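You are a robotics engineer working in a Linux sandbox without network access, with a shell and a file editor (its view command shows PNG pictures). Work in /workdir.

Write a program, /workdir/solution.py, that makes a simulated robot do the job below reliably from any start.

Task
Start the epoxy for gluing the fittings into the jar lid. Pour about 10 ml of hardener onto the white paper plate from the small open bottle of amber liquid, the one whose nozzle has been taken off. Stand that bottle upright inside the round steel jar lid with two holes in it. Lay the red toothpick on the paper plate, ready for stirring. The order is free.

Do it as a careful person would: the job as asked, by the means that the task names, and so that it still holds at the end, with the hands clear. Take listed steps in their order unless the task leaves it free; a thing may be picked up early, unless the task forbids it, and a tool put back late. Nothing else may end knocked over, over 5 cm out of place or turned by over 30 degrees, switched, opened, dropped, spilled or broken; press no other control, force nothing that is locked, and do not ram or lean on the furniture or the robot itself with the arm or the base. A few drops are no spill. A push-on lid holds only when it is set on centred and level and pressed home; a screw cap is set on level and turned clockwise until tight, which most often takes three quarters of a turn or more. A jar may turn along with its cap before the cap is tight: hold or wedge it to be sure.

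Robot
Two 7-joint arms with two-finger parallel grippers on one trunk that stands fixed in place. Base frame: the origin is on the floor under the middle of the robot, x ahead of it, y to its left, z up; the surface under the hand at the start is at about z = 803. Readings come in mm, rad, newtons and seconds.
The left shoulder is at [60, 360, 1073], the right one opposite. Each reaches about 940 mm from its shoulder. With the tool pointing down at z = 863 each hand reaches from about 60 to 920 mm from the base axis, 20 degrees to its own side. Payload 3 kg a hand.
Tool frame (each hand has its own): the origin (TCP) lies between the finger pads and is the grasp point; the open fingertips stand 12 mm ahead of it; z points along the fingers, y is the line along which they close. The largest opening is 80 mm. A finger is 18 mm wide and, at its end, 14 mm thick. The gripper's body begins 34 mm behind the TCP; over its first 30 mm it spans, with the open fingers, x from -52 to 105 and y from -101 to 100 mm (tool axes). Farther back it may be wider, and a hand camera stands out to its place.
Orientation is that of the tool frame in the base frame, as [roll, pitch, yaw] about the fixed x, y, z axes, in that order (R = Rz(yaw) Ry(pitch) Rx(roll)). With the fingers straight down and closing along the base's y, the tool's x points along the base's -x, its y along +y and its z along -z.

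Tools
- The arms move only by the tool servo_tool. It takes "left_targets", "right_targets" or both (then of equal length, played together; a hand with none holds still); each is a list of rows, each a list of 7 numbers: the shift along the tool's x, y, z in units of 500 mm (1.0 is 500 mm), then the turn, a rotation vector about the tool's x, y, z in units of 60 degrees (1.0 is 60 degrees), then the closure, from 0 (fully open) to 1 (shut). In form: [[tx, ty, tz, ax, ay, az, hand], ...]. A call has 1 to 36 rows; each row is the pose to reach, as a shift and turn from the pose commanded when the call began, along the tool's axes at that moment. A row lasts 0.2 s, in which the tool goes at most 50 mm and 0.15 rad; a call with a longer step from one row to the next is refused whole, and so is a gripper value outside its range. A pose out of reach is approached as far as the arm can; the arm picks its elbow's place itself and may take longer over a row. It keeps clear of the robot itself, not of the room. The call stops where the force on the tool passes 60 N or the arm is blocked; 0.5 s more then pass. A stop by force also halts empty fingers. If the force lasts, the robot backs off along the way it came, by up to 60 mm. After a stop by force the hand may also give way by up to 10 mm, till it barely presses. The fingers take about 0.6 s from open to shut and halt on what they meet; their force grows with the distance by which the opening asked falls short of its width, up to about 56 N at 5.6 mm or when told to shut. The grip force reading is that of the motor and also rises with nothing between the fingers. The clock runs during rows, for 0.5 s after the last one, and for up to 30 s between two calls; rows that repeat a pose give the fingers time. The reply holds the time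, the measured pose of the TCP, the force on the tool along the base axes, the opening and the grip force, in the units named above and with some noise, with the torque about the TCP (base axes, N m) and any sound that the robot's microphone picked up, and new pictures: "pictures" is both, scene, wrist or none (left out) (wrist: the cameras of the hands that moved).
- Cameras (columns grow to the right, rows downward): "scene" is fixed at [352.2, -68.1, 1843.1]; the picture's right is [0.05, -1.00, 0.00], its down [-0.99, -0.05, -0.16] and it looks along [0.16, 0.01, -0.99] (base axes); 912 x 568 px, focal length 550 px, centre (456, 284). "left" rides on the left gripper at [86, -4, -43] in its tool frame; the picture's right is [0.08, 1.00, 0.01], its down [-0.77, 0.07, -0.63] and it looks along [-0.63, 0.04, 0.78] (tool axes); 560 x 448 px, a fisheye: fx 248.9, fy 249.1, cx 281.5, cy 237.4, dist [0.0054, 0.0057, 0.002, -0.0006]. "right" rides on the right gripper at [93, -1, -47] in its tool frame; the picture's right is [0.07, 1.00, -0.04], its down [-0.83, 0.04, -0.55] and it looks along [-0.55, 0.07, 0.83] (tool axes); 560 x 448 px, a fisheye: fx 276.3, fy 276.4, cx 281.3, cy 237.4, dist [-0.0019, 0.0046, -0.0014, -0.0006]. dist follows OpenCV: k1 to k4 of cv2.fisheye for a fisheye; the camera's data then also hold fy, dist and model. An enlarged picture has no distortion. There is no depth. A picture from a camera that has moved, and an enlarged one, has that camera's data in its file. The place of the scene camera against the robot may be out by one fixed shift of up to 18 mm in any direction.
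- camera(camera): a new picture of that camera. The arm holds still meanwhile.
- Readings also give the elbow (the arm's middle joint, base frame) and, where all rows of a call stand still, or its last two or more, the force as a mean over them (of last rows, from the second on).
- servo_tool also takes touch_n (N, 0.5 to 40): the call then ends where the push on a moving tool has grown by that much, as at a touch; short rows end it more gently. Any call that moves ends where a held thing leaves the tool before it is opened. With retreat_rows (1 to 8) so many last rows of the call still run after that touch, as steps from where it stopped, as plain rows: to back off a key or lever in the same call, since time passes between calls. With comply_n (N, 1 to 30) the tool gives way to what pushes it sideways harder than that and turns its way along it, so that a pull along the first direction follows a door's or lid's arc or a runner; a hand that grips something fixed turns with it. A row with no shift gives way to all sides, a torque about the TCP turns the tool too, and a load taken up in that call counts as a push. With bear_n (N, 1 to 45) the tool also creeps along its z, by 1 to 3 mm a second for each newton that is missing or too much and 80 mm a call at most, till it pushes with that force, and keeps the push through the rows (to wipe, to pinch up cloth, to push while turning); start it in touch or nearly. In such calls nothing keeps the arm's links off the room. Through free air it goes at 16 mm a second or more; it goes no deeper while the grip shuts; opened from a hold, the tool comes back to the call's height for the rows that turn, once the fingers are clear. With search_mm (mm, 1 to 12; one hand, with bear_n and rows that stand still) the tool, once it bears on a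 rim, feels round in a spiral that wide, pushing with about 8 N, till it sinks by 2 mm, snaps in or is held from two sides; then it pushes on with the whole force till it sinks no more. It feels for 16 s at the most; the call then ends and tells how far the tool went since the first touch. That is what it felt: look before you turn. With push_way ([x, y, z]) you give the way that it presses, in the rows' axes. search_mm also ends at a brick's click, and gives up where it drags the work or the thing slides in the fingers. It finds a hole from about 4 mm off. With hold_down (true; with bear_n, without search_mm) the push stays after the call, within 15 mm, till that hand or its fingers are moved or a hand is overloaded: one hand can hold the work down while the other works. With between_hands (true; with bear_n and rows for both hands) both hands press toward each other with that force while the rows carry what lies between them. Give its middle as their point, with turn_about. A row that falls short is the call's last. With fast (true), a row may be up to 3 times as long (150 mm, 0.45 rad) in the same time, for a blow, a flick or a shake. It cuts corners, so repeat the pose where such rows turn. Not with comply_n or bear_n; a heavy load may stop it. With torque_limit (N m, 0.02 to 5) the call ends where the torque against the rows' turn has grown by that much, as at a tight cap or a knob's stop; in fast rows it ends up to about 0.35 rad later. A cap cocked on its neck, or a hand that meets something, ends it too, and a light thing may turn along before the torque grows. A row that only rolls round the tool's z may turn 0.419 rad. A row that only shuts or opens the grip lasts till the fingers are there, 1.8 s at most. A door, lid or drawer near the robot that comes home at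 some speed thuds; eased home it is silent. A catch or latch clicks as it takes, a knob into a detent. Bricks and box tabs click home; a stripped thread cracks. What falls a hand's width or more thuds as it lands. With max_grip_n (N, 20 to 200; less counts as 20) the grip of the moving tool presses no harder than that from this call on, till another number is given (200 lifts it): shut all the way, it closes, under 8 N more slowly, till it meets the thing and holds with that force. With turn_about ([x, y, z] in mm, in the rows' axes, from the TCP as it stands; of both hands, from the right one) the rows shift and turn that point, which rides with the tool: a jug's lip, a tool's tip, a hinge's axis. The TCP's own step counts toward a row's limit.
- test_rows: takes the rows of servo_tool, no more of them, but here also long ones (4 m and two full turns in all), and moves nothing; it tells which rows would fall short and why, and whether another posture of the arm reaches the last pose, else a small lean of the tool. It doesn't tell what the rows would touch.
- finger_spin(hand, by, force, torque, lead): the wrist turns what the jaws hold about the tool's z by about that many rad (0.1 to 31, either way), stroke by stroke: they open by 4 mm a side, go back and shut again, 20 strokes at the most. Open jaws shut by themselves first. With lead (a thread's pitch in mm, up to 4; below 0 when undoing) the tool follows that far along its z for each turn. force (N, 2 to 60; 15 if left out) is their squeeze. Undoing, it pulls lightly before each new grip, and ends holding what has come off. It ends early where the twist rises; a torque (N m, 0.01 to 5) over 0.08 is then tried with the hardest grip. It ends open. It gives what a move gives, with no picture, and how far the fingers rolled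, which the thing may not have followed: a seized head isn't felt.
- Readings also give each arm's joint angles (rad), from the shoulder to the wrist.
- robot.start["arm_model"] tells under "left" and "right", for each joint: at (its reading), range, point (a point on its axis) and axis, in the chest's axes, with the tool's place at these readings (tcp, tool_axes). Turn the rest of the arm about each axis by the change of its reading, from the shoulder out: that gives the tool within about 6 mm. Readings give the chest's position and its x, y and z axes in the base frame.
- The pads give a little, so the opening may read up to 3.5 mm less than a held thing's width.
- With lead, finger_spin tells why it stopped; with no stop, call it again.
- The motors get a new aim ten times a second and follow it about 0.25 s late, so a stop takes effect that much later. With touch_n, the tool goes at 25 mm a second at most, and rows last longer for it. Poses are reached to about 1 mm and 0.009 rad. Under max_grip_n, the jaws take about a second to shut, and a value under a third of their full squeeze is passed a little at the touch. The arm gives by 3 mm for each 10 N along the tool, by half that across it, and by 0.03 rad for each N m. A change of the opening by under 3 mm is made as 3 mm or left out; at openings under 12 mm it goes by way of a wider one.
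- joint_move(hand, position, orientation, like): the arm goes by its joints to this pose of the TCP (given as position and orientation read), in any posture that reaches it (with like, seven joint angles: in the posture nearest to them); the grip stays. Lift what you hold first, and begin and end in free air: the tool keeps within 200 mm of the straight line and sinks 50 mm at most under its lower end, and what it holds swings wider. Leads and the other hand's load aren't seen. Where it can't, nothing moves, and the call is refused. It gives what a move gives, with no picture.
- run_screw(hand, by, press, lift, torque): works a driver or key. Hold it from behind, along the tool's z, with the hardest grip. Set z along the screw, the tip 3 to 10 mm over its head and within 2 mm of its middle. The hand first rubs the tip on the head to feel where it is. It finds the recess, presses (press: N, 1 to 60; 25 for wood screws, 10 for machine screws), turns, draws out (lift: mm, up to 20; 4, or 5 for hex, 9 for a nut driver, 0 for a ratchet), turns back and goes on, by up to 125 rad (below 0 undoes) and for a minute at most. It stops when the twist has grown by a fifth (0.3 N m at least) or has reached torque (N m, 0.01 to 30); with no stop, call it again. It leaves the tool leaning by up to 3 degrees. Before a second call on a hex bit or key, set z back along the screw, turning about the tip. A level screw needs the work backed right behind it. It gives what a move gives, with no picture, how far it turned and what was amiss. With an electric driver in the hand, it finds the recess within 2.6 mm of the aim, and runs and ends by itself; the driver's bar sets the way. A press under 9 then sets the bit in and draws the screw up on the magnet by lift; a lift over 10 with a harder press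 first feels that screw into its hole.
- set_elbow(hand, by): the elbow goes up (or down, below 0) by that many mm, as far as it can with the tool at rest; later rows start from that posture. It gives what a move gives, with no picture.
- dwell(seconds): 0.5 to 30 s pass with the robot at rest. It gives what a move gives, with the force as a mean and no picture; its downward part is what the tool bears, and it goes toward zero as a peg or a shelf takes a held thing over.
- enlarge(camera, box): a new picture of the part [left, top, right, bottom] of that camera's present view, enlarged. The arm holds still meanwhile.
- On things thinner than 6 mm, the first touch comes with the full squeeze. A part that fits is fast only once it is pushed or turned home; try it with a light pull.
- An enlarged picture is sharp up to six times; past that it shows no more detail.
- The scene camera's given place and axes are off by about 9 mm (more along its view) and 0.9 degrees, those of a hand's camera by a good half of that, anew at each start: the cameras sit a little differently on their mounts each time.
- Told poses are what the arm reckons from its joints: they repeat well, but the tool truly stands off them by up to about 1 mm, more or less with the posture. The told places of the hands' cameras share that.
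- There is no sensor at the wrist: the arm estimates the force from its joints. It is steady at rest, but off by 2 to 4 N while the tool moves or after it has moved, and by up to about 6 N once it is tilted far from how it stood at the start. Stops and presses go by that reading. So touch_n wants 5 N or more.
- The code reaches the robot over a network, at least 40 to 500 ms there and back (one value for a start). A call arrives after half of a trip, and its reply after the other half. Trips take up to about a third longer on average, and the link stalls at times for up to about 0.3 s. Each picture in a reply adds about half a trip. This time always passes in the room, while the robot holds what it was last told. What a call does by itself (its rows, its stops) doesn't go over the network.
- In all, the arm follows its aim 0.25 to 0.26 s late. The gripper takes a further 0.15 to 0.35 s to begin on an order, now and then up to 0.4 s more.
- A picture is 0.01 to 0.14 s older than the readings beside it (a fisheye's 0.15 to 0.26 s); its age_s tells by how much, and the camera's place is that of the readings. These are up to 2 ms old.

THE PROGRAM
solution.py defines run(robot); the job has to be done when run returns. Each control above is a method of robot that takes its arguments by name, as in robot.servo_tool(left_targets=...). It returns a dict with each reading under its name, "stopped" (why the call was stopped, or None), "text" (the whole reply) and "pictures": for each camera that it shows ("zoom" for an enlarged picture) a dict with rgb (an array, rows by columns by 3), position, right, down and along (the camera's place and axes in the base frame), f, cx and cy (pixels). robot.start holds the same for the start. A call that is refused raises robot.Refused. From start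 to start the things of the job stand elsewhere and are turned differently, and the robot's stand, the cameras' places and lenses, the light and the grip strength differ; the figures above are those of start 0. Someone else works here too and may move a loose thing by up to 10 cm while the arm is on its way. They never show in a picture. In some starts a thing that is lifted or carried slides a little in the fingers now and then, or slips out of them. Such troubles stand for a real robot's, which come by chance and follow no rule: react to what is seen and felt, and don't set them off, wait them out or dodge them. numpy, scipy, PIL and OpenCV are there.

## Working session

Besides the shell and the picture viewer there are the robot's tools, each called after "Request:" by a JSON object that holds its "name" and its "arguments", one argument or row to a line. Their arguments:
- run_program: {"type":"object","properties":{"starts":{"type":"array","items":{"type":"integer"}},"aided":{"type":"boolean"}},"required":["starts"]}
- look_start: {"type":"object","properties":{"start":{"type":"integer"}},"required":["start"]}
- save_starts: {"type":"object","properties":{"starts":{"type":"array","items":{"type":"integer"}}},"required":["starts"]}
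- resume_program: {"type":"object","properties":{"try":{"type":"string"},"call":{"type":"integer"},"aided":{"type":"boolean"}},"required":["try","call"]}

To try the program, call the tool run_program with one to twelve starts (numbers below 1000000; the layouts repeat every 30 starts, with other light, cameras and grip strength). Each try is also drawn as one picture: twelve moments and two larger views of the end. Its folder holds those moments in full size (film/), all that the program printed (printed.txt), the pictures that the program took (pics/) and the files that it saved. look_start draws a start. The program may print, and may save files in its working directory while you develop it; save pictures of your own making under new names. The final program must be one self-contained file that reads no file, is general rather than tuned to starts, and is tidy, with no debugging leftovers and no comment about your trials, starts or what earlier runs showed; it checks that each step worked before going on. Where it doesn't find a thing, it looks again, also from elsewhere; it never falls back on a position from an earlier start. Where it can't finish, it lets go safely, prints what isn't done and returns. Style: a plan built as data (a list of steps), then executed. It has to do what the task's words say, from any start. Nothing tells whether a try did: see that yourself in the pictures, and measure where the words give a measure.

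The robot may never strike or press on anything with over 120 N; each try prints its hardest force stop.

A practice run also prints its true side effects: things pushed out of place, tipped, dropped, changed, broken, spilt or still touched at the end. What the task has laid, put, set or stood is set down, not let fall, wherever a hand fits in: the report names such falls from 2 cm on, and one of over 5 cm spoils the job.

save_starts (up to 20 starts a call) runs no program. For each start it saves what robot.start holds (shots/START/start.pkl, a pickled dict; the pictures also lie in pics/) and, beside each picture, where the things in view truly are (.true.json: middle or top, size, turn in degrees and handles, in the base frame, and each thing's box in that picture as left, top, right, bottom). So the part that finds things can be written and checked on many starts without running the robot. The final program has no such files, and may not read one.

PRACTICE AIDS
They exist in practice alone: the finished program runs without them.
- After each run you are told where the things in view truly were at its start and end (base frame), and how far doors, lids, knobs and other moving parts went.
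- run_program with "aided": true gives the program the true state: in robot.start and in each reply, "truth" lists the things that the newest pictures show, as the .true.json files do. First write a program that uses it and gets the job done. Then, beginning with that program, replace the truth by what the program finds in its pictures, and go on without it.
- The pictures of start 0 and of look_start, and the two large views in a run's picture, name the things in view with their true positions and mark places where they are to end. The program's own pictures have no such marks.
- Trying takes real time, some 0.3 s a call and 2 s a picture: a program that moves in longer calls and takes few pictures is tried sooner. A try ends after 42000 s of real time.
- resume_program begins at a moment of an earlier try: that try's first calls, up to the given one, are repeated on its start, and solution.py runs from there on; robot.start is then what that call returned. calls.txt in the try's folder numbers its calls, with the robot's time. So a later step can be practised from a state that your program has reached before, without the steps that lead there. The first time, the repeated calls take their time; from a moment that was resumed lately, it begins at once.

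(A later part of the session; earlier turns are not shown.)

```bash
cd /workdir; cat > dev/mont.py <<'E'
import sys,cv2,numpy as np
def mont(files,out,cols,w,labels=None):
    ims=[]
    for i,f in enumerate(files):
        im=cv2.imread(f) if isinstance(f,str) else f
        h=int(im.shape[0]*w/im.shape[1]); im=cv2.resize(im,(w,h),interpolation=cv2.INTER_AREA if w<im.shape[1] else cv2.INTER_CUBIC)
        lab=labels[i] if labels else (f[-32:] if isinstance(f,str) else str(i))
        cv2.putText(im,lab,(3,14),0,0.45,(0,0,0),3);cv2.putText(im,lab,(3,14),0,0.45,(0,255,255),1)
        ims.append(im)
    H=max(i.shape[0] for i in ims)
    ims=[np.pad(i,((0,H-i.shape[0]),(0,0),(0,0))) for i in ims]
    while len(ims)%cols: ims.append(np.zeros_like(ims[0]))
    cv2.imwrite(out,np.vstack([np.hstack(ims[i:i+cols]) for i in range(0,len(ims),cols)]))
if __name__=='__main__':
    mont(sys.argv[4:],sys.argv[1],int(sys.argv[2]),int(sys.argv[3]))
E
python3 dev/mont.py view/m1.jpg 3 660 $(for i in $(seq 1 12); do echo shots/$i/pics/000_scene.png; done)
python3 dev/mont.py view/m2.jpg 3 660 $(for i in $(seq 13 24); do echo shots/$i/pics/000_scene.png; done)
cat shots/4/pics/*true.json | head -c 6000
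```

```text
{"time_s": 0.0, "things": [{"name": "epoxy hardener bottle", "centre": [533.0, 94.0, 854.0], "size": [45.0, 45.0, 116.0], "yaw": -161.0, "tilt": 0, "foot_top_z": [796.0, 912.0], "box": [167, 203, 209, 255]}, {"name": "paper plate", "centre": [747.0, 64.0, 806.0], "size": [252.0, 252.0, 20.0], "yaw": -103.0, "tilt": 0, "foot_top_z": [796.0, 816.0], "box": [153, 256, 259, 336]}, {"name": "steel jar lid", "centre": [534.0, -290.0, 811.0], "size": [165.0, 165.0, 30.0], "yaw": 177.0, "tilt": 0, "foot_top_z": [796.0, 826.0], "box": [36, 189, 89, 257]}, {"name": "red toothpick", "centre": [711.0, 242.0, 797.0], "size": [66.0, 2.0, 2.0], "yaw": 129.0, "tilt": 0, "foot_top_z": [796.0, 798.0]}, {"name": "hardener tip cap", "centre": [527.0, 327.0, 808.0], "size": [14.0, 14.0, 23.0], "yaw": -85.0, "tilt": 0, "foot_top_z": [796.0, 819.0], "box": [321, 202, 330, 213]}, {"name": "hardener nozzle", "centre": [525.0, 348.0, 817.0], "size": [28.0, 28.0, 42.0], "yaw": -85.0, "tilt": 0, "foot_top_z": [796.0, 838.0], "box": [329, 197, 346, 215]}, {"name": "blue shop towel", "centre": [787.0, -242.0, 808.0], "corners": [[857.0, -290.0, 801.0], [835.0, -163.0, 807.0], [703.0, -211.0, 806.0], [745.0, -317.0, 823.0]], "top_z": 830.0, "own_corners": [[720.0, -188.0, 799.0], [717.0, -200.0, 805.0], [703.0, -211.0, 806.0], [721.0, -188.0, 814.0]], "lies_open": 0.29, "box": [82, 279, 142, 327]}, {"name": "wooden mixing stick", "centre": [777.0, -105.0, 797.0], "size": [150.0, 18.0, 2.0], "yaw": 17.0, "tilt": 0, "foot_top_z": [796.0, 798.0], "box": [132, 281, 168, 321]}, {"name": "wooden mixing stick", "centre": [822.0, -134.0, 797.0], "size": [150.0, 18.0, 2.0], "yaw": 3.0, "tilt": 0, "foot_top_z": [796.0, 798.0], "box": [134, 293, 161, 330]}, {"name": "blue toothpick", "centre": [612.0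, 395.0, 797.0], "size": [66.0, 2.0, 2.0], "yaw": -103.0, "tilt": 0, "foot_top_z": [796.0, 798.0]}]}{"time_s": 0.0, "things": [{"name": "epoxy hardener bottle", "centre": [533.0, 94.0, 854.0], "size": [45.0, 45.0, 116.0], "yaw": -161.0, "tilt": 0, "foot_top_z": [796.0, 912.0], "box": [455, 56, 531, 114]}, {"name": "paper plate", "centre": [747.0, 64.0, 806.0], "size": [252.0, 252.0, 20.0], "yaw": -103.0, "tilt": 0, "foot_top_z": [796.0, 816.0], "box": [360, 117, 487, 244]}, {"name": "steel jar lid", "centre": [534.0, -290.0, 811.0], "size": [165.0, 165.0, 30.0], "yaw": 177.0, "tilt": 0, "foot_top_z": [796.0, 826.0], "box": [145, -6, 278, 122]}, {"name": "red toothpick", "centre": [711.0, 242.0, 797.0], "size": [66.0, 2.0, 2.0], "yaw": 129.0, "tilt": 0, "foot_top_z": [796.0, 798.0], "box": [487, 165, 512, 186]}, {"name": "hardener tip cap", "centre": [527.0, 327.0, 808.0], "size": [14.0, 14.0, 23.0], "yaw": -85.0, "tilt": 0, "foot_top_z": [796.0, 819.0], "box": [548, 96, 561, 110]}, {"name": "hardener nozzle", "centre": [525.0, 348.0, 817.0], "size": [28.0, 28.0, 42.0], "yaw": -85.0, "tilt": 0, "foot_top_z": [796.0, 838.0], "box": [550, 92, 574, 118]}, {"name": "blue shop towel", "centre": [787.0, -242.0, 808.0], "corners": [[857.0, -290.0, 801.0], [835.0, -163.0, 807.0], [703.0, -211.0, 806.0], [745.0, -317.0, 823.0]], "top_z": 830.0, "own_corners": [[720.0, -188.0, 799.0], [717.0, -200.0, 805.0], [703.0, -211.0, 806.0], [721.0, -188.0, 814.0]], "lies_open": 0.29, "box": [211, 165, 305, 241]}, {"name": "wooden mixing stick", "centre": [777.0, -105.0, 797.0], "size": [150.0, 18.0, 2.0], "yaw": 17.0, "tilt": 0, "foot_top_z": [796.0, 798.0], "box": [324, 163, 347, 231]}, {"name": "wooden mixing stick", "centre": [822.0, -134.0, 797.0], "size": [150.0, 18.0, 2.0], "yaw": 3.0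, "tilt": 0, "foot_top_z": [796.0, 798.0], "box": [315, 185, 326, 248]}, {"name": "blue toothpick", "centre": [612.0, 395.0, 797.0], "size": [66.0, 2.0, 2.0], "yaw": -103.0, "tilt": 0, "foot_top_z": [796.0, 798.0], "box": [549, 139, 560, 148]}]}{"time_s": 0.0, "things": [{"name": "epoxy hardener bottle", "centre": [533.0, 94.0, 854.0], "size": [45.0, 45.0, 116.0], "yaw": -161.0, "tilt": 0, "foot_top_z": [796.0, 912.0], "box": [477, 352, 505, 383]}, {"name": "paper plate", "centre": [747.0, 64.0, 806.0], "size": [252.0, 252.0, 20.0], "yaw": -103.0, "tilt": 0, "foot_top_z": [796.0, 816.0], "box": [311, 349, 451, 493]}, {"name": "steel jar lid", "centre": [534.0, -290.0, 811.0], "size": [165.0, 165.0, 30.0], "yaw": 177.0, "tilt": 0, "foot_top_z": [796.0, 826.0], "box": [347, 172, 427, 249]}, {"name": "red toothpick", "centre": [711.0, 242.0, 797.0], "size": [66.0, 2.0, 2.0], "yaw": 129.0, "tilt": 0, "foot_top_z": [796.0, 798.0], "box": [434, 489, 467, 502]}, {"name": "hardener tip cap", "centre": [527.0, 327.0, 808.0], "size": [14.0, 14.0, 23.0], "yaw": -85.0, "tilt": 0, "foot_top_z": [796.0, 819.0], "box": [558, 476, 567, 483]}, {"name": "hardener nozzle", "centre": [525.0, 348.0, 817.0], "size": [28.0, 28.0, 42.0], "yaw": -85.0, "tilt": 0, "foot_top_z": [796.0, 838.0], "box": [562, 481, 579, 499]}, {"name": "blue shop towel", "centre": [787.0, -242.0, 808.0], "corners": [[857.0, -290.0, 801.0], [835.0, -163.0, 807.0], [703.0, -211.0, 806.0], [745.0, -317.0, 823.0]], "top_z": 830.0, "own_corners": [[720.0, -188.0, 799.0], [717.0, -200.0, 805.0], [703.0, -211.0, 806.0], [721.0, -188.0, 814.0]], "lies_open": 0.29, "box": [240, 247, 331, 340]}, {"name": "wooden mixing stick", "centre": [777.0, -105.0, 797.0], "size": [150.0, 18.0, 2.0], "yaw": 17.0, "tilt": 0, "foot_top_z": [796.0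, 798.0], "box": [294, 318, 354, 381]}, {"name": "wooden mixing stick", "centre": [822.0, -134.0, 797.0], "size": [150.0, 18.0, 2.0], "yaw": 3.0, "tilt": 0, "foot_top_z": [796.0, 798.0], "box": [261, 324, 332, 374]}, {"name": "blue toothpick", "centre": [612.0, 395.0, 797.0], "size": [66.0, 2.0, 2.0], "yaw": -103.0, "tilt": 0, "foot_top_z": [796.0, 798.0], "box": [538, 525, 551, 561]}]}
```

View /workdir/view/m1.jpg

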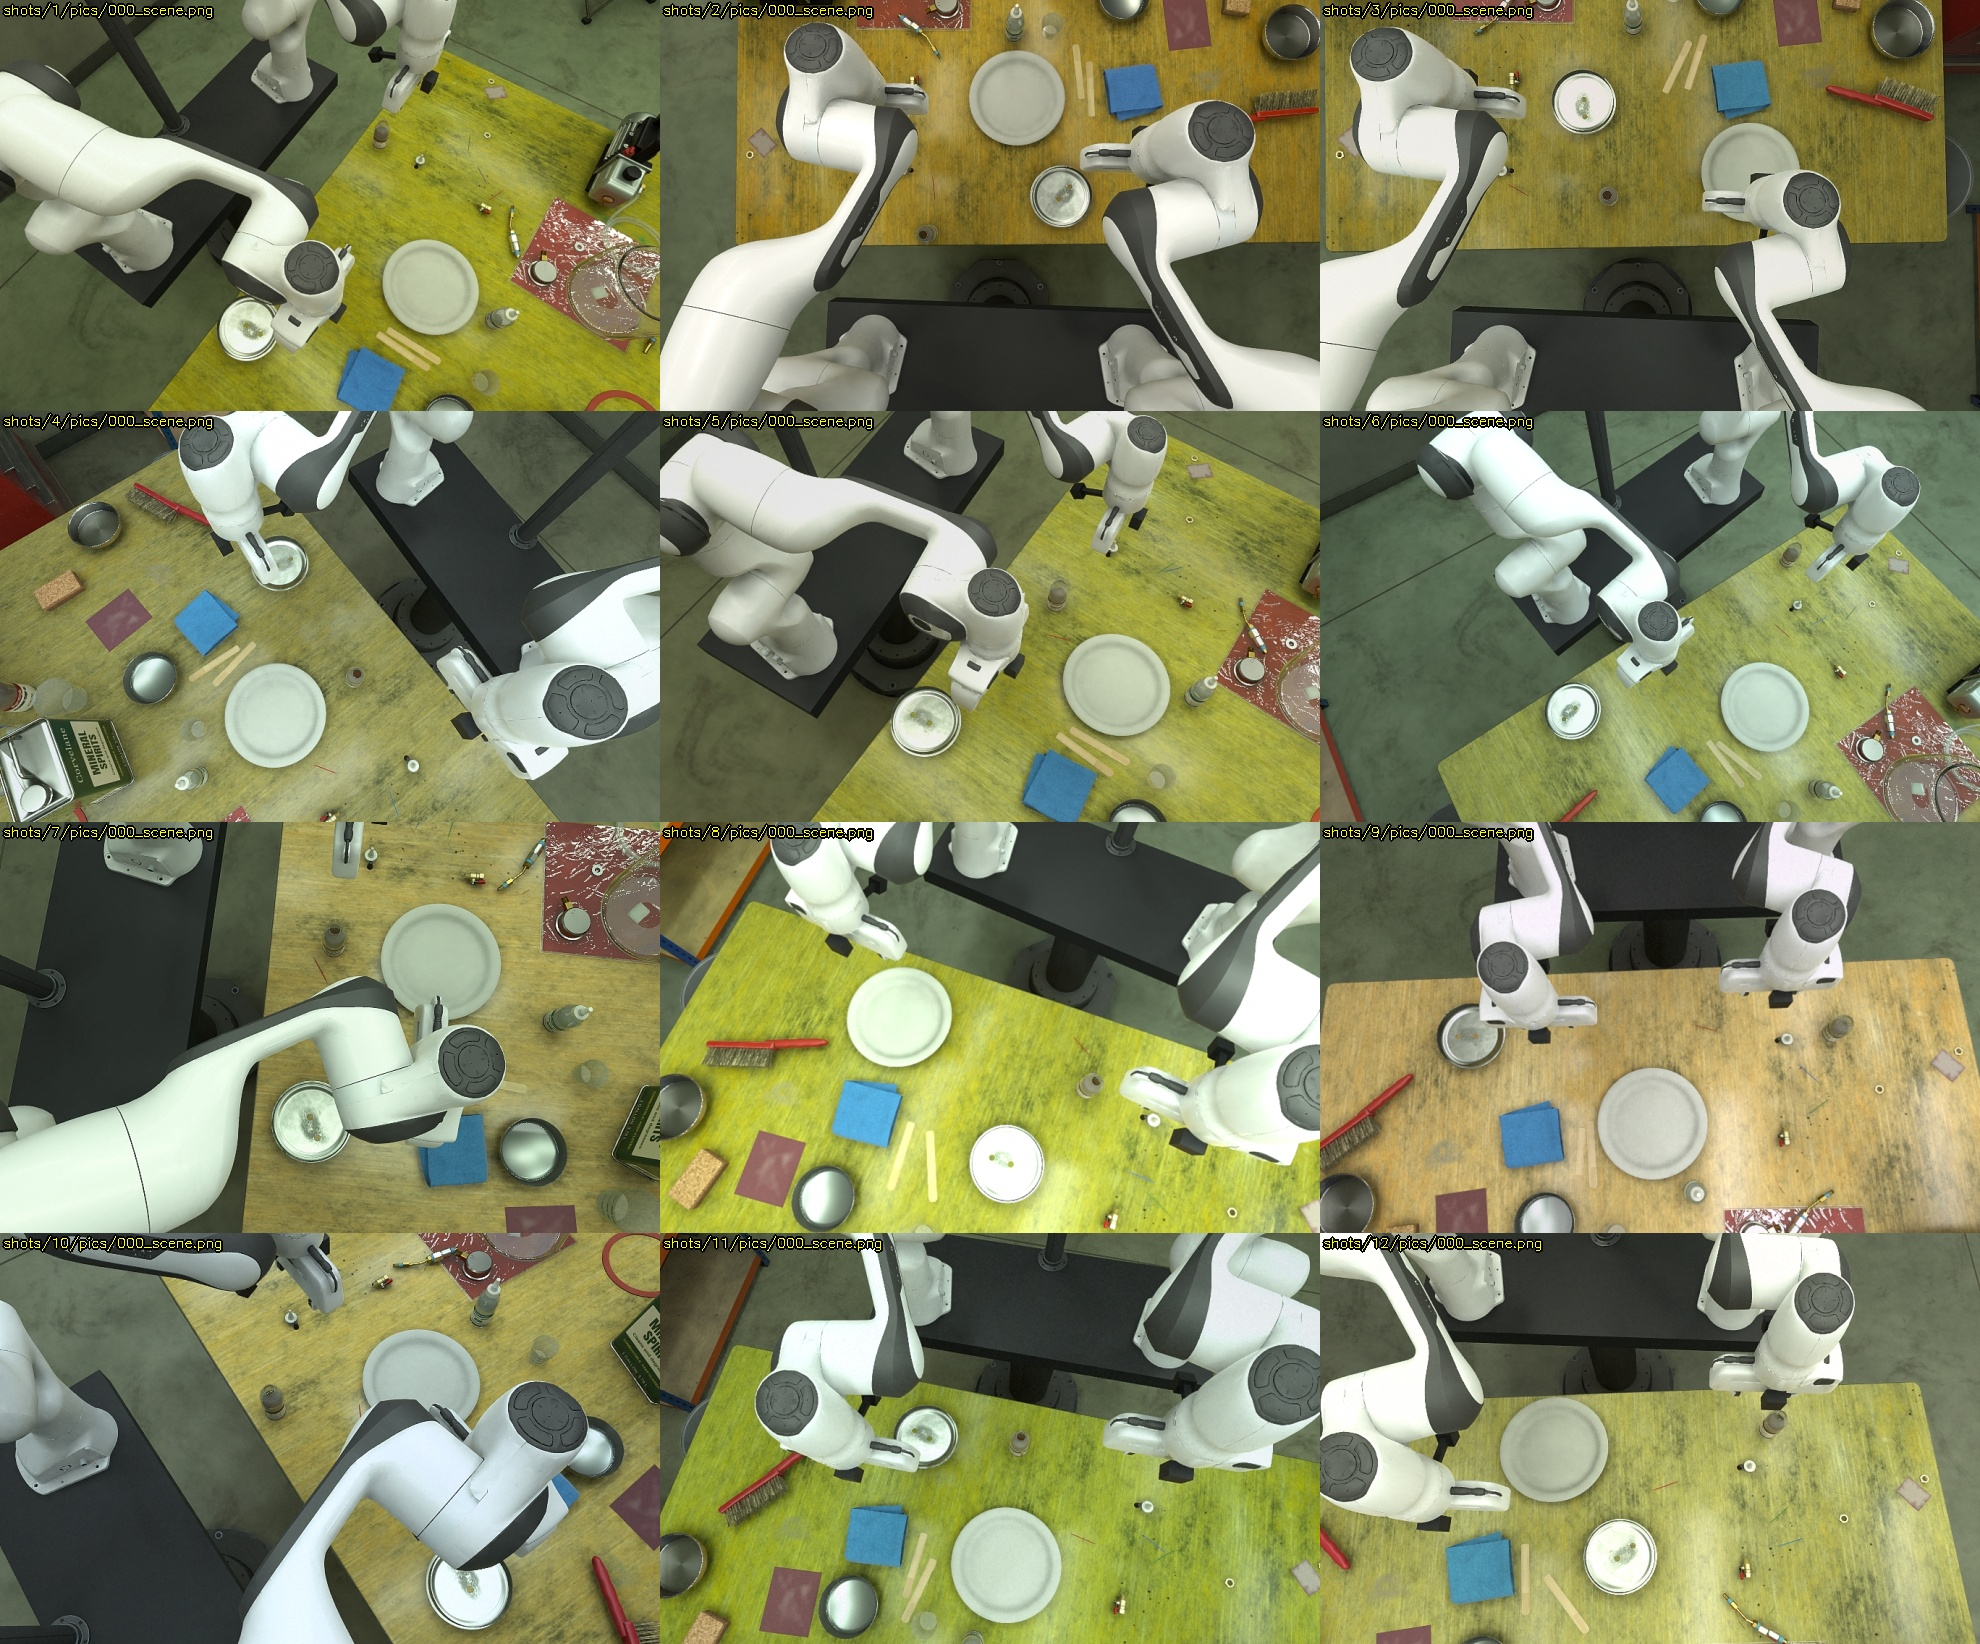

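View /workdir/view/m2.jpg

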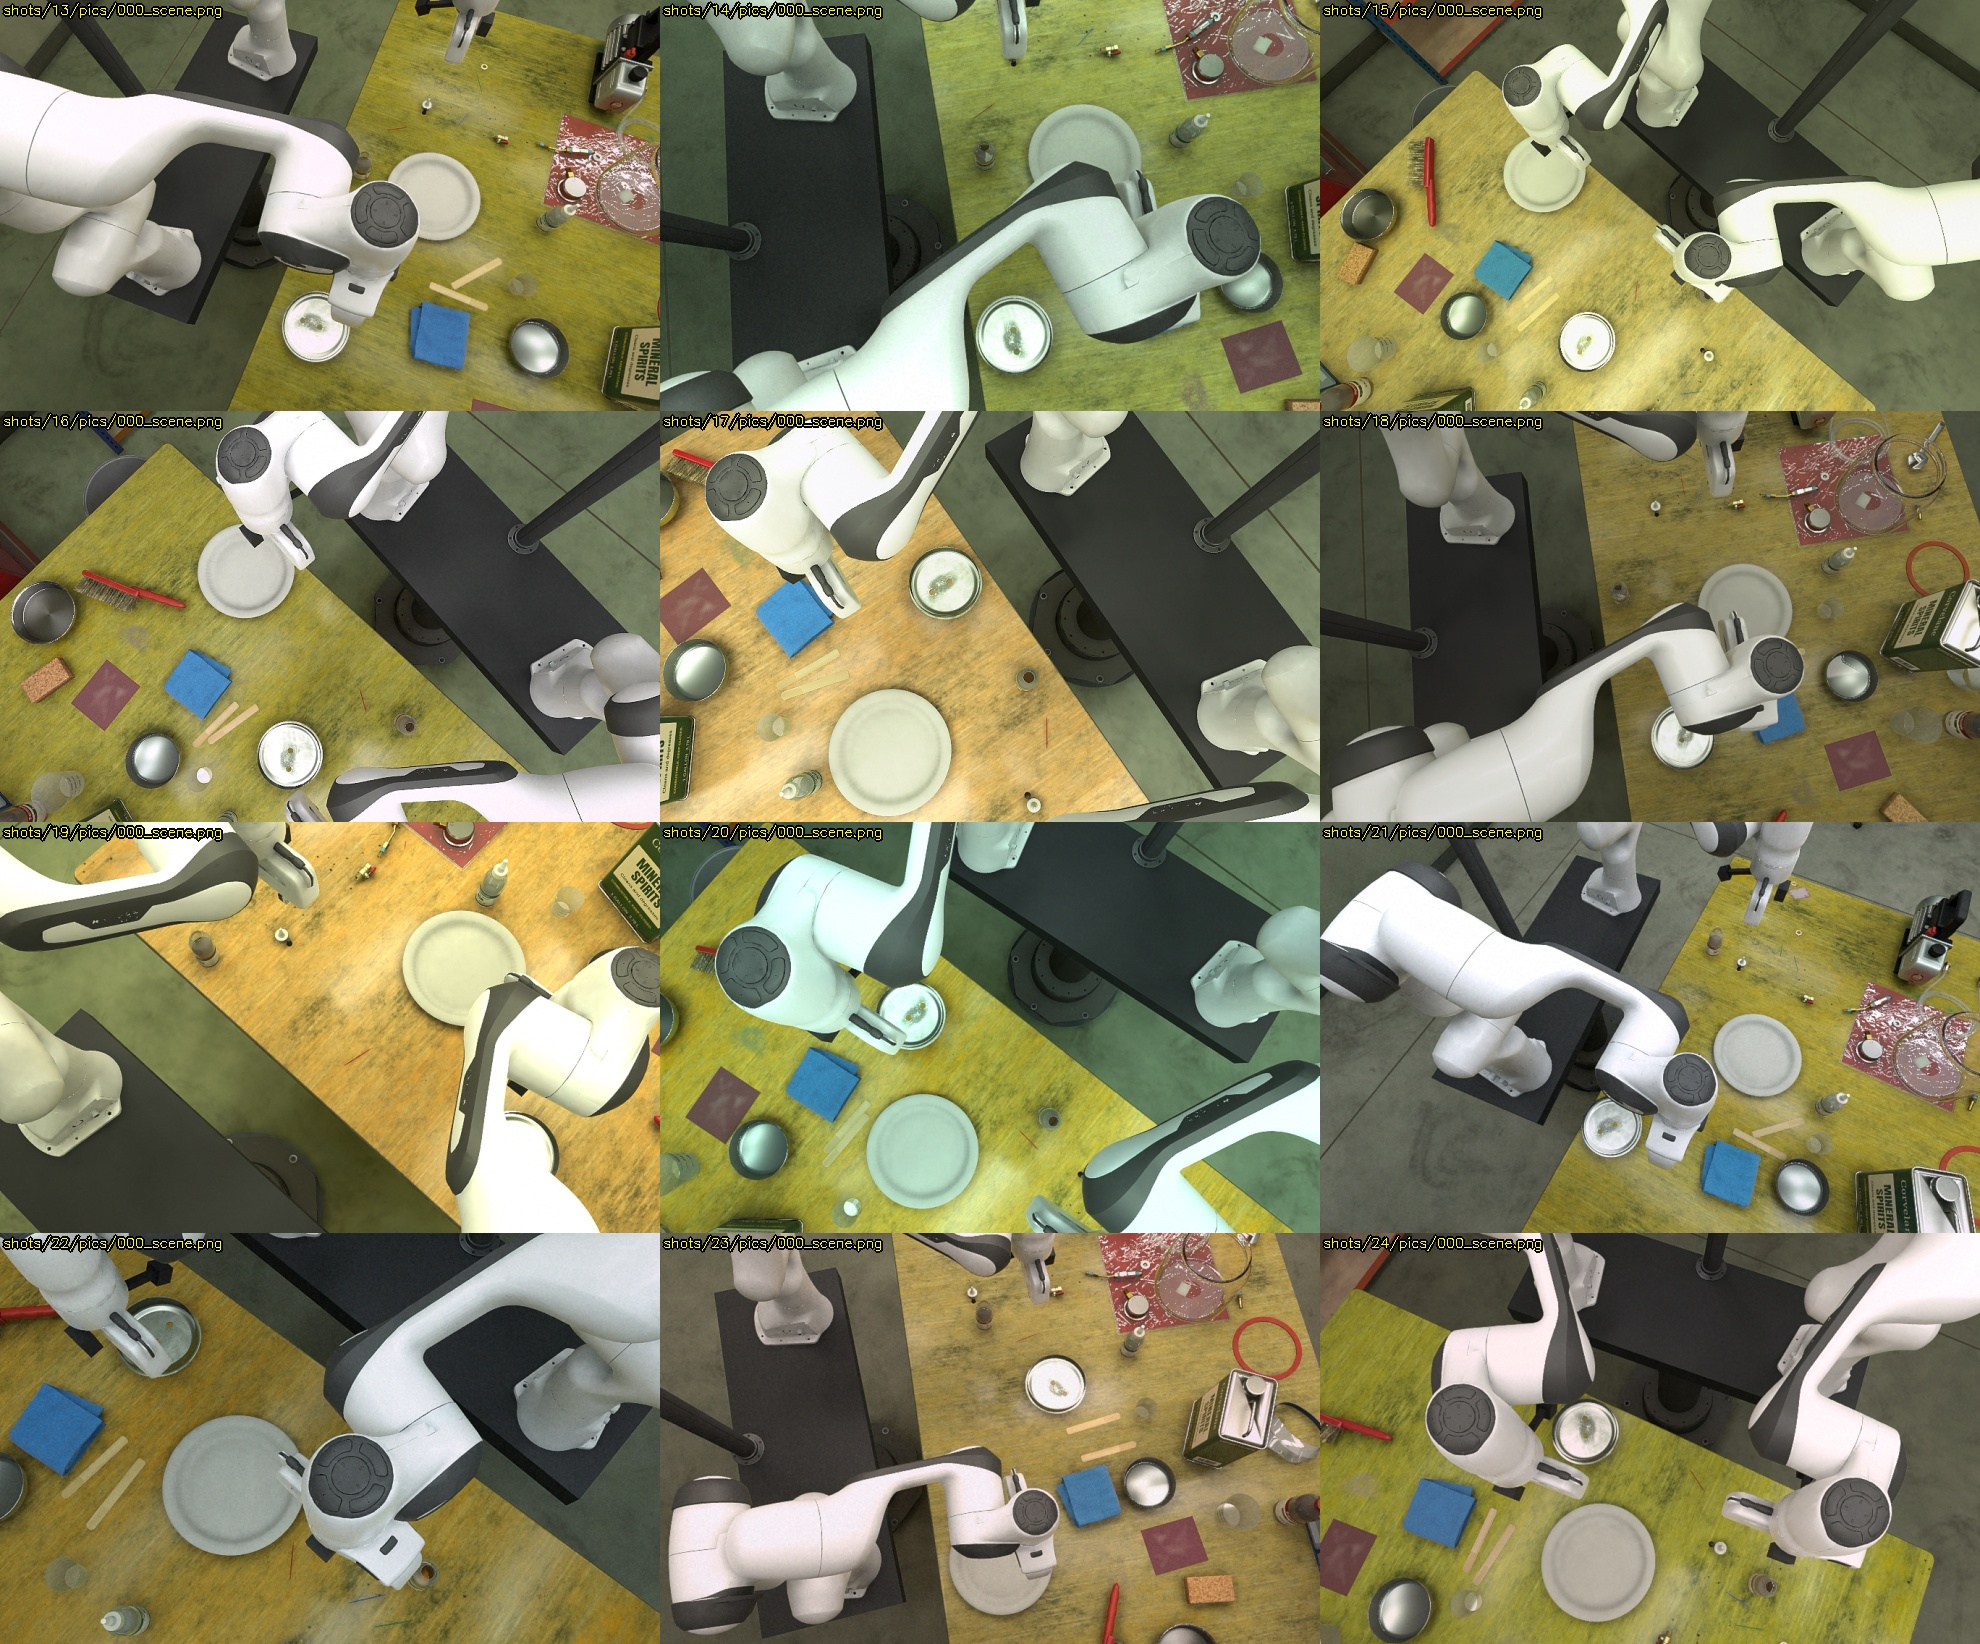

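```bash
cd /workdir; cat > dev/base.py <<'E'
import numpy as np, cv2, pickle, json
from scipy.spatial.transform import Rotation as Rot, Slerp
def unit(v): v=np.asarray(v,float); return v/np.linalg.norm(v)
def tool_axes(heading,pitch):
    """tool z points along heading, pitched below horizontal; x (camera side) is up/forward"""
    h=np.array([np.cos(heading),np.sin(heading),0]); up=np.array([0,0,1.])
    z=h*np.cos(pitch)-up*np.sin(pitch); x=h*np.sin(pitch)+up*np.cos(pitch)
    return np.column_stack([x,np.cross(z,x),z])
class Rig:
    def __init__(s,robot):
        s.r=robot; s.last=robot.start; s.n=0
    def pose(s,h):
        return np.array(s.last[h+'_position'],float),Rot.from_euler('xyz',s.last[h+'_orientation']).as_matrix()
    def call(s,name,**k):
        r=getattr(s.r,name)(**k)
        if 'left_position' in r or 'right_position' in r: s.last={**s.last,**r}
        return r
    def rows(s,h,poses,grip):
        p0,R0=s.pose(h)
        return [list(map(float,[*(R0.T@(p-p0)/500),*(Rot.from_matrix(R0.T@R).as_rotvec()/np.radians(60)),grip])) for p,R in poses]
    def move(s,h,p,R,grip,step=40,turn=0.13,**k):
        while True:
            p0,R0=s.pose(h)
            if R is None: R=R0
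            rv=Rot.from_matrix(R0.T@R).as_rotvec()
            n=int(max(1,np.ceil(max(np.linalg.norm(p-p0)/step,np.linalg.norm(rv)/turn))))
            poses=[(p0+(p-p0)*i/n,R0@Rot.from_rotvec(rv*i/n).as_matrix()) for i in range(1,min(n,36)+1)]
            r=s.call('servo_tool',**{h+'_targets':s.rows(h,poses,grip)},**k)
            if r['stopped']: print('STOP',r['stopped'])
            if n<=36 or r['stopped']: return r
    def save(s,tag,r):
        s.n+=1
        pickle.dump({'pics':r['pictures'],'state':{k:v for k,v in s.last.items() if k!='pictures'},'truth':r.get('truth')},open(f'd{s.n:03d}_{tag}.pkl','wb'))
E
cat > dev/e1.py <<'E'
def run(robot):
    g=Rig(robot)
    T={t['name']:t for t in robot.start['truth']}
    print(T['epoxy hardener bottle'])
    b=np.array(T['epoxy hardener bottle']['centre'])
    hd=np.arctan2(b[1]-360,b[0]-60)
    for pitch in (0,15,30,45):
      for dh in (0,-30,-60,30):
        R=tool_axes(hd+np.radians(dh),np.radians(pitch))
        r=robot.test_rows(left_targets=g.rows('left',[(b-R[:,2]*80+[0,0,150],R),(b-R[:,2]*80,R),(b,R)],0))
        print(pitch,dh,r)
    R=tool_axes(hd,np.radians(35))
    r=g.call('joint_move',hand='left',position=list(b-R[:,2]*90+[0,0,130]),orientation=list(Rot.from_matrix(R).as_euler('xyz')))
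    print(r)
    r=g.move('left',b-R[:,2]*90+[0,0,30],R,0,pictures='both'); print(r['text']); g.save('a',r)
    r=g.call('enlarge',camera='left',box=[180,0,380,160]); print(r['text'],{k:v for k,v in r['pictures']['zoom'].items() if k!='rgb'},r['pictures']['zoom']['rgb'].shape); g.save('z',r)
    r=g.call('enlarge',camera='scene',box=[420,320,570,415]); g.save('z',r)
    r=g.call('enlarge',camera='scene',box=[310,160,460,255]); g.save('z',r)
    r=g.move('left',b-R[:,2]*60,R,0,pictures='both'); print(r['text']); g.save('a',r)
E
cat dev/base.py dev/e1.py > solution.py
```

```text
(no output)
```

Request:
{"name": "run_program", "arguments": {
  "starts": [4],
  "aided": true
}}

```text
start 4: the program ran to its end; ended at 7 s after 22 calls; force stops 0; side effects: none; picture: runs/004_start4/film.png
truly, at the start (base frame, mm): epoxy hardener bottle middle [533.0, 94.0, 854.0], turned -161.0 degrees; paper plate middle [747.0, 64.0, 806.0], turned -103.0 degrees; steel jar lid middle [534.0, -290.0, 811.0], turned 177.0 degrees; red toothpick middle [711.0, 242.0, 797.0], turned 129.0 degrees; hardener tip cap middle [527.0, 327.0, 808.0], turned -85.0 degrees; hardener nozzle middle [525.0, 348.0, 817.0], turned -85.0 degrees; blue shop towel middle [787.0, -242.0, 808.0], its own corners [[720.0, -188.0, 799.0], [717.0, -200.0, 805.0], [703.0, -211.0, 806.0], [721.0, -188.0, 814.0]], 29% lying open; wooden mixing stick middle [777.0, -105.0, 797.0], turned 17.0 degrees; wooden mixing stick middle [822.0, -134.0, 797.0], turned 3.0 degrees; blue toothpick middle [612.0, 395.0, 797.0], turned -103.0 degrees
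truly, at the end (base frame, mm): epoxy hardener bottle middle [533.0, 94.0, 854.0], turned -161.0 degrees; paper plate middle [747.0, 64.0, 806.0], turned -103.0 degrees; steel jar lid middle [534.0, -290.0, 811.0], turned 177.0 degrees; red toothpick middle [711.0, 242.0, 797.0], turned 129.0 degrees; hardener tip cap middle [527.0, 327.0, 808.0], turned -85.0 degrees; hardener nozzle middle [525.0, 348.0, 817.0], turned -85.0 degrees; blue toothpick middle [612.0, 395.0, 797.0], turned -103.0 degrees; brass ball valve middle [754.0, 340.0, 805.0], turned -85.0 degrees; red valve lever middle [767.0, 328.0, 809.0], turned to 24.0 degrees (shut 90.0, open 0.0); blue shop towel middle [787.0, -242.0, 808.0], its own corners [[720.0, -188.0, 799.0], [717.0, -200.0, 805.0], [703.0, -211.0, 806.0], [721.0, -188.0, 814.0]], 29% lying open; green toothpick middle [681.0, 425.0, 797.0], turned -56.0 degrees; wooden mixing stick middle [777.0, -105.0, 797.0], turned 17.0 degrees; wooden mixing stick middle [822.0, -134.0, 797.0], turned 3.0 degrees
truly, parts that move: red valve lever turns from 90 (shut) to 0 (open) degrees: 24 at the start, 24 to 24 on the way, 24 at the end
34.0, 797.0], 'size': [150.0, 18.0, 2.0], 'yaw': 3.0, 'tilt': 0, 'foot_top_z': [796.0, 798.0]}, {'name': 'brass ball valve', 'centre': [754.0, 340.0, 805.0], 'size': [22.0, 17.0, 39.0], 'yaw': -85.0, 'tilt': 90, 'foot_top_z': [795.0, 814.0]}, {'name': 'red valve lever', 'centre': [767.0, 328.0, 809.0], 'handles': [[772.0, 328.0, 811.0]], 'moves': 'turns', 'axis': [0.09, -0.99, -0.1], 'pivot': [754.0, 328.0, 803.0], 'now': 24.0, 'shut_open': [90.0, 0.0]}, {'name': 'green toothpick', 'centre': [681.0, 425.0, 797.0], 'size': [66.0, 2.0, 2.0], 'yaw': -56.0, 'tilt': 0, 'foot_top_z': [796.0, 798.0]}], 'pictures':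 {}}
clock: 6.0
left_position: [468.6, 129.9, 934.7]
left_orientation: [-3.14, -0.963, -0.512]
left_ft_force: [-1.4, 0.5, 0.7]
left_ft_torque: [0.18, -0.1, 0.13]
left_gripper_width: 80.1
left_grasp_force: 0.0
left_joint angles: [-0.829, -0.709, 1.56, 2.669, 2.663, 0.541, 1.121]
left_elbow: [-18.3, 153.2, 1312.8]
right_position: [608.0, -204.9, 1121.9]
right_orientation: [3.142, 0.0, -3.14]
right_ft_force: [-1.0, -0.4, 0.0]
right_ft_torque: [0.07, -0.1, 0.06]
right_gripper_width: 80.1
right_grasp_force: 0.1
right_joint angles: [0.195, 0.033, 0.082, 1.895, -0.003, 1.213, 0.276]
right_elbow: [149.9, -334.9, 1386.0]
left joints allow a turn about the tool's z of: [1.92, -1.396]
chest position: [-0.2, -0.1, 1072.9]
chest axes: [[1.0, 0.0, 0.0001], [0.0, 1.0, 0.0001], [-0.0001, -0.0001, 1.0]]
1.79 times; it has an f, cx and cy of its own {'position': array([ 476.7,  117.8, 1031.8]), 'right': array([-0.5033, -0.8634, -0.035 ]), 'down': array([-0.7802,  0.4715, -0.411 ]), 'along': array([ 0.3714, -0.1795, -0.9109]), 'f': 436.0, 'cx': 284.8, 'cy': 684.4, 'age_s': 0.227} (560, 560, 3)
clock: 7.4
left_position: [489.3, 117.9, 888.6]
left_orientation: [3.142, -0.962, -0.511]
left_ft_force: [-1.4, 1.5, -0.3]
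left_ft_torque: [0.07, -0.19, 0.11]
left_gripper_width: 80.1
left_grasp_force: 0.1
left_joint angles: [-1.066, -0.775, 1.798, 2.585, 2.773, 0.618, 1.08]
left_elbow: [17.0, 116.1, 1286.2]
right_position: [608.0, -204.7, 1121.9]
right_orientation: [3.142, 0.0, -3.14]
right_ft_force: [1.0, -0.1, -1.5]
right_ft_torque: [0.01, 0.06, 0.08]
right_gripper_width: 80.1
right_grasp_force: 0.1
right_joint angles: [0.195, 0.033, 0.082, 1.895, -0.003, 1.213, 0.276]
right_elbow: [149.9, -334.9, 1386.0]
left joints allow a turn about the tool's z of: [5.585, -1.222]
chest position: [-0.2, 0.0, 1072.9]
chest axes: [[1.0, 0.0, 0.0001], [0.0, 1.0, -0.0001], [-0.0001, 0.0001, 1.0]]
```

```bash
cd /workdir; ls runs/004_start4 runs/004_start4/pics; head -c 5500 runs/004_start4/printed.txt | cut -c1-520; cat runs/004_start4/calls.txt | cut -c1-150 | tail -8; python3 dev/mont.py view/a.jpg 3 660 $(ls runs/004_start4/pics/*.png | grep -v 000_)
```

```text
runs/004_start4:
calls.txt
d001_a.pkl
d002_z.pkl
d003_z.pkl
d004_z.pkl
d005_a.pkl
film
film.png
pics
printed.txt
solution.py

runs/004_start4/pics:
000_left.json
000_left.png
000_right.json
000_right.png
000_scene.json
000_scene.png
018_left.json
018_left.png
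018_scene.json
018_scene.png
019_zoom.json
019_zoom.png
020_zoom.json
020_zoom.png
021_zoom.json
021_zoom.png
022_left.json
022_left.png
022_scene.json
022_scene.png
{'name': 'epoxy hardener bottle', 'centre': [533.0, 94.0, 854.0], 'size': [45.0, 45.0, 116.0], 'yaw': -161.0, 'tilt': 0, 'foot_top_z': [796.0, 912.0]}
0 0 {'stopped': None, 'text': 'left hand would fall short: row 1 (row 1: joint 5 at its end (1 is at the shoulder); short by 12.0 mm and 0.175 rad; another posture of the arm reaches the last pose)', 'left hand would fall short': 'row 1 (row 1: joint 5 at its end (1 is at the shoulder); short by 12.0 mm and 0.175 rad; another posture of the arm reaches the last pose)', 'truth': [{'name': 'epoxy hardener bottle', 'centre': [533.0, 94.0, 854.0], 'size': [45.0, 45.0, 116.0], 'yaw': -161.0, 'tilt': 0, 'foot_top_z': [79
0 -30 {'stopped': None, 'text': 'every row is in reach', 'every row is in reach': '', 'truth': [{'name': 'epoxy hardener bottle', 'centre': [533.0, 94.0, 854.0], 'size': [45.0, 45.0, 116.0], 'yaw': -161.0, 'tilt': 0, 'foot_top_z': [796.0, 912.0]}, {'name': 'paper plate', 'centre': [747.0, 64.0, 806.0], 'size': [252.0, 252.0, 20.0], 'yaw': -103.0, 'tilt': 0, 'foot_top_z': [796.0, 816.0]}, {'name': 'steel jar lid', 'centre': [534.0, -290.0, 811.0], 'size': [165.0, 165.0, 30.0], 'yaw': 177.0, 'tilt': 0, 'foot_top_z': 
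0 -60 {'stopped': None, 'text': 'every row is in reach', 'every row is in reach': '', 'truth': [{'name': 'epoxy hardener bottle', 'centre': [533.0, 94.0, 854.0], 'size': [45.0, 45.0, 116.0], 'yaw': -161.0, 'tilt': 0, 'foot_top_z': [796.0, 912.0]}, {'name': 'paper plate', 'centre': [747.0, 64.0, 806.0], 'size': [252.0, 252.0, 20.0], 'yaw': -103.0, 'tilt': 0, 'foot_top_z': [796.0, 816.0]}, {'name': 'steel jar lid', 'centre': [534.0, -290.0, 811.0], 'size': [165.0, 165.0, 30.0], 'yaw': 177.0, 'tilt': 0, 'foot_top_z': 
15 1.1 s test_rows
16 1.1 s test_rows
17 4.8 s joint_move
18 6.0 s servo_tool
19 6.2 s enlarge
20 6.2 s enlarge
21 6.4 s enlarge
22 7.4 s servo_tool
```

View /workdir/view/a.jpg

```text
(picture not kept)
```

```bash
cd /workdir; grep -o "^[-0-9]* [-0-9]* {'stopped': None, 'text': '[^']*'" runs/004_start4/printed.txt | cut -c1-200; cat >> dev/base.py <<'E'
def project(pic,P):
    d=np.asarray(P,float)-pic['position']
    x,y,z=d@pic['right'],d@pic['down'],d@pic['along']
    if pic.get('model')=='fisheye':
        r=np.hypot(x,y)+1e-9; t=np.arctan2(r,z); k=pic['dist']
        s=t*(1+k[0]*t**2+k[1]*t**4+k[2]*t**6+k[3]*t**8)/r
    else: s=1/z
    return np.stack([pic['cx']+pic['f']*x*s,pic['cy']+pic.get('fy',pic['f'])*y*s],-1)
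def cam_now(g,cam):
    p=dict(g.r.start['pictures'][cam]) if cam in g.r.start['pictures'] else None
    if cam=='scene': return p
    p0=np.array(g.r.start[cam+'_position']);R0=Rot.from_euler('xyz',g.r.start[cam+'_orientation']).as_matrix()
    p1,R1=g.pose(cam); D=R1@R0.T
    p['position']=p1+D@(p['position']-p0)
    for k in('right','down','along'): p[k]=D@p[k]
    return p
def zoom(g,cam,P,rad,tag='z'):
    c=cam_now(g,cam)
    o=np.array([[i,j,k] for i in(-1,0,1) for j in(-1,0,1) for k in(-1,0,1) if(i,j,k)!=(0,0,0)],float); o/=np.linalg.norm(o,axis=1)[:,None]
    uv=project(c,P+o*rad); H,W=c['rgb'].shape[:2]
    box=[int(max(0,uv[:,0].min())),int(max(0,uv[:,1].min())),int(min(W,uv[:,0].max())),int(min(H,uv[:,1].max()))]
    try: r=g.call('enlarge',camera=cam,box=box)
    except g.r.Refused as e: print('refused',box,e); return
    g.save(tag,r); return r
def jm(g,h,p,R,**k):
    return g.call('joint_move',hand=h,position=list(map(float,p)),orientation=list(map(float,Rot.from_matrix(R).as_euler('xyz'))),**k)
E
cat > dev/e2.py <<'E'
def run(robot):
    g=Rig(robot)
    T={t['name']:t for t in robot.start['truth']}
    b=np.array(T['epoxy hardener bottle']['centre']); z0=b[2]-58
    pl=np.array(T['paper plate']['centre']); pl[2]=z0
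    hd=np.arctan2(b[1]-360,b[0]-60)
    # right camera: side view
    Rr=tool_axes(np.radians(70),np.radians(45))@np.diag([-1,-1,1])
    jm(g,'right',b+[-40,-130,170],Rr)
    g.move('right',b+[-40,-130,70],Rr,0,pictures='wrist')
    zoom(g,'right',b,70,'side')
    g.move('right',b+[-40,-130,170],Rr,0)
    Rr=tool_axes(np.radians(60),np.radians(45))@np.diag([-1,-1,1])
    g.move('right',pl+[-120,-200,220],Rr,0)
    g.move('right',pl+[-120,-200,150],Rr,0)
    R=tool_axes(hd,np.radians(20))
    jm(g,'left',b-R[:,2]*90+[0,0,130],R)
    G=b+[0,0,4]
    g.move('left',G-R[:,2]*70,R,0)
    r=g.move('left',G,R,0,step=10,pictures='wrist'); g.save('pre',r)
    r=g.call('servo_tool',left_targets=[[0,0,0,0,0,0,1]]*2,max_grip_n=20,pictures='wrist'); print(r['text'][:330]); g.save('grip',r)
    r=g.move('left',G+[0,0,80],R,1,step=15,pictures='wrist'); g.save('lift',r)
    def tr(r): return [t for t in r['truth'] if t['name'] in('epoxy hardener bottle','paper plate')]
    print(tr(r))
    h=np.array([np.cos(hd),np.sin(hd),0])
    lip=R.T@(np.array([0,0,54.])+h*11)
    for tilt in (30,50,60,65,70,74,78,82,86,90):
        Rt=tool_axes(hd,np.radians(20+tilt))
        L=pl+[0,0,45+116*np.cos(np.radians(tilt))]
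        r=g.move('left',L-Rt@lip,Rt,1,step=25,turn=0.08,pictures='wrist'); g.save(f'w{tilt}',r)
        print(tilt,r['clock'],tr(r),r['left_joint angles'],[k for k in r if k not in robot.start])
        zoom(g,'right',L-[0,0,30]-h*30,90,f'r{tilt}')
        g.call('dwell',seconds=3)
        zoom(g,'left',pl,60,f'l{tilt}')
    Rt=tool_axes(hd,np.radians(20+40))
    g.move('left',pl+[0,0,140]-Rt@lip,Rt,1,step=25,turn=0.12)
    g.move('left',G+[0,0,80],R,1,step=25,pictures='both')
    zoom(g,'scene',pl,130,'plate')
    g.move('left',G+[0,0,-3],R,1,step=10,touch_n=6)
    g.call('servo_tool',left_targets=[[0,0,0,0,0,0,0]]*2)
    g.move('left',G-R[:,2]*70,R,0)
E
cat dev/base.py dev/e2.py > solution.py
```

```text
0 0 {'stopped': None, 'text': 'left hand would fall short: row 1 (row 1: joint 5 at its end (1 is at the shoulder); short by 12.0 mm and 0.175 rad; another posture of the arm reaches the last pose)'
0 -30 {'stopped': None, 'text': 'every row is in reach'
0 -60 {'stopped': None, 'text': 'every row is in reach'
0 30 {'stopped': None, 'text': 'every row is in reach'
15 0 {'stopped': None, 'text': 'left hand would fall short: row 2, 3 (row 2: joint 5 at its end (1 is at the shoulder); short by 147.0 mm and 0.0 rad; no clear posture reaches the last pose from here;
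15 -30 {'stopped': None, 'text': 'every row is in reach'
15 -60 {'stopped': None, 'text': 'every row is in reach'
15 30 {'stopped': None, 'text': 'every row is in reach'
30 0 {'stopped': None, 'text': 'left hand would fall short: row 3 (row 3: joint 5 at its end (1 is at the shoulder); short by 65.0 mm and 0.0 rad; no clear posture reaches the last pose from here; it 
30 -30 {'stopped': None, 'text': 'every row is in reach'
30 -60 {'stopped': None, 'text': 'every row is in reach'
30 30 {'stopped': None, 'text': 'every row is in reach'
45 0 {'stopped': None, 'text': 'every row is in reach'
45 -30 {'stopped': None, 'text': 'every row is in reach'
45 -60 {'stopped': None, 'text': 'every row is in reach'
45 30 {'stopped': None, 'text': 'every row is in reach'
```

Request:
{"name": "run_program", "arguments": {
  "starts": [4],
  "aided": true
}}

```text
start 4: the program ran to its end; ended at 74 s after 57 calls; force stops 0; side effects: none; picture: runs/005_start4/film.png
truly, at the start (base frame, mm): epoxy hardener bottle middle [533.0, 94.0, 854.0], turned -161.0 degrees; paper plate middle [747.0, 64.0, 806.0], turned -103.0 degrees; steel jar lid middle [534.0, -290.0, 811.0], turned 177.0 degrees; red toothpick middle [711.0, 242.0, 797.0], turned 129.0 degrees; hardener tip cap middle [527.0, 327.0, 808.0], turned -85.0 degrees; hardener nozzle middle [525.0, 348.0, 817.0], turned -85.0 degrees; blue shop towel middle [787.0, -242.0, 808.0], its own corners [[720.0, -188.0, 799.0], [717.0, -200.0, 805.0], [703.0, -211.0, 806.0], [721.0, -188.0, 814.0]], 29% lying open; wooden mixing stick middle [777.0, -105.0, 797.0], turned 17.0 degrees; wooden mixing stick middle [822.0, -134.0, 797.0], turned 3.0 degrees; blue toothpick middle [612.0, 395.0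, 797.0], turned -103.0 degrees
truly, at the end (base frame, mm): epoxy hardener bottle middle [533.0, 94.0, 854.0], turned -161.0 degrees; paper plate middle [747.0, 64.0, 806.0], turned -103.0 degrees; steel jar lid middle [534.0, -290.0, 811.0], turned 177.0 degrees; red toothpick middle [711.0, 242.0, 797.0], turned 129.0 degrees; wooden mixing stick middle [777.0, -105.0, 797.0], turned 17.0 degrees; blue shop towel middle [787.0, -242.0, 808.0], its own corners [[720.0, -188.0, 799.0], [717.0, -200.0, 805.0], [703.0, -211.0, 806.0], [721.0, -188.0, 814.0]], 29% lying open; wooden mixing stick middle [822.0, -134.0, 797.0], turned 3.0 degrees; hardener tip cap middle [527.0, 327.0, 808.0], turned -85.0 degrees; hardener nozzle middle [525.0, 348.0, 817.0], turned -85.0 degrees; blue toothpick middle [612.0, 395.0, 797.0], turned -103.0 degrees; red valve lever middle [767.0, 328.0, 809.0], turned to 24.0 degrees (shut 90.0, open 0.0); brass ball valve middle [754.0, 340.0, 805.0], turned -85.0 degrees; small mixing cup middle [930.0, -6.0, 823.0], turned -102.0 degrees; steel solvent dish middle [971.0, -180.0, 813.0], turned -47.0 degrees; green toothpick middle [681.0, 425.0, 797.0], turned -56.0 degrees; resin tip cap middle [977.0, 93.0, 935.0], turned -64.0 degrees
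truly, parts that move: red valve lever turns from 90 (shut) to 0 (open) degrees: 24 at the start, 24 to 24 on the way, 24 at the end
.0, 816.0]}] [-1.796, -0.972, 2.073, 1.834, 1.58, 0.66, 2.07] ['left hand out of reach, approached as far as the arm can', "left joints allow a turn about the tool's z of"]
74 45.7 [{'name': 'epoxy hardener bottle', 'centre': [533.0, 94.0, 854.0], 'size': [45.0, 45.0, 116.0], 'yaw': -161.0, 'tilt': 0, 'foot_top_z': [796.0, 912.0]}, {'name': 'paper plate', 'centre': [747.0, 64.0, 806.0], 'size': [252.0, 252.0, 20.0], 'yaw': -103.0, 'tilt': 0, 'foot_top_z': [796.0, 816.0]}] [-1.744, -1.058, 1.977, 1.84, 1.639, 0.766, 2.068] ['left hand out of reach, approached as far as the arm can', "left joints allow a turn about the tool's z of"]
78 50.3 [{'name': 'epoxy hardener bottle', 'centre': [533.0, 94.0, 854.0], 'size': [45.0, 45.0, 116.0], 'yaw': -161.0, 'tilt': 0, 'foot_top_z': [796.0, 912.0]}, {'name': 'paper plate', 'centre': [747.0, 64.0, 806.0], 'size': [252.0, 252.0, 20.0], 'yaw': -103.0, 'tilt': 0, 'foot_top_z': [796.0, 816.0]}] [-1.789, -0.976, 2.058, 1.838, 1.567, 0.686, 2.066] ['left hand out of reach, approached as far as the arm can', "left joints allow a turn about the tool's z of"]
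82 54.9 [{'name': 'epoxy hardener bottle', 'centre': [533.0, 94.0, 854.0], 'size': [45.0, 45.0, 116.0], 'yaw': -161.0, 'tilt': 0, 'foot_top_z': [796.0, 912.0]}, {'name': 'paper plate', 'centre': [747.0, 64.0, 806.0], 'size': [252.0, 252.0, 20.0], 'yaw': -103.0, 'tilt': 0, 'foot_top_z': [796.0, 816.0]}] [-1.78, -0.991, 2.044, 1.838, 1.581, 0.702, 2.066] ['left hand out of reach, approached as far as the arm can', "left joints allow a turn about the tool's z of"]
86 59.4 [{'name': 'epoxy hardener bottle', 'centre': [533.0, 94.0, 854.0], 'size': [45.0, 45.0, 116.0], 'yaw': -161.0, 'tilt': 0, 'foot_top_z': [796.0, 912.0]}, {'name': 'paper plate', 'centre': [747.0, 64.0, 806.0], 'size': [252.0, 252.0, 20.0], 'yaw': -103.0, 'tilt': 0, 'foot_top_z': [796.0, 816.0]}] [-1.78, -0.991, 2.044, 1.838, 1.581, 0.7, 2.066] ['left hand out of reach, approached as far as the arm can', "left joints allow a turn about the tool's z of"]
90 64.2 [{'name': 'epoxy hardener bottle', 'centre': [533.0, 94.0, 854.0], 'size': [45.0, 45.0, 116.0], 'yaw': -161.0, 'tilt': 0, 'foot_top_z': [796.0, 912.0]}, {'name': 'paper plate', 'centre': [747.0, 64.0, 806.0], 'size': [252.0, 252.0, 20.0], 'yaw': -103.0, 'tilt': 0, 'foot_top_z': [796.0, 816.0]}] [-1.78, -0.991, 2.044, 1.838, 1.581, 0.7, 2.066] ['left hand out of reach, approached as far as the arm can', "left joints allow a turn about the tool's z of"]
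```

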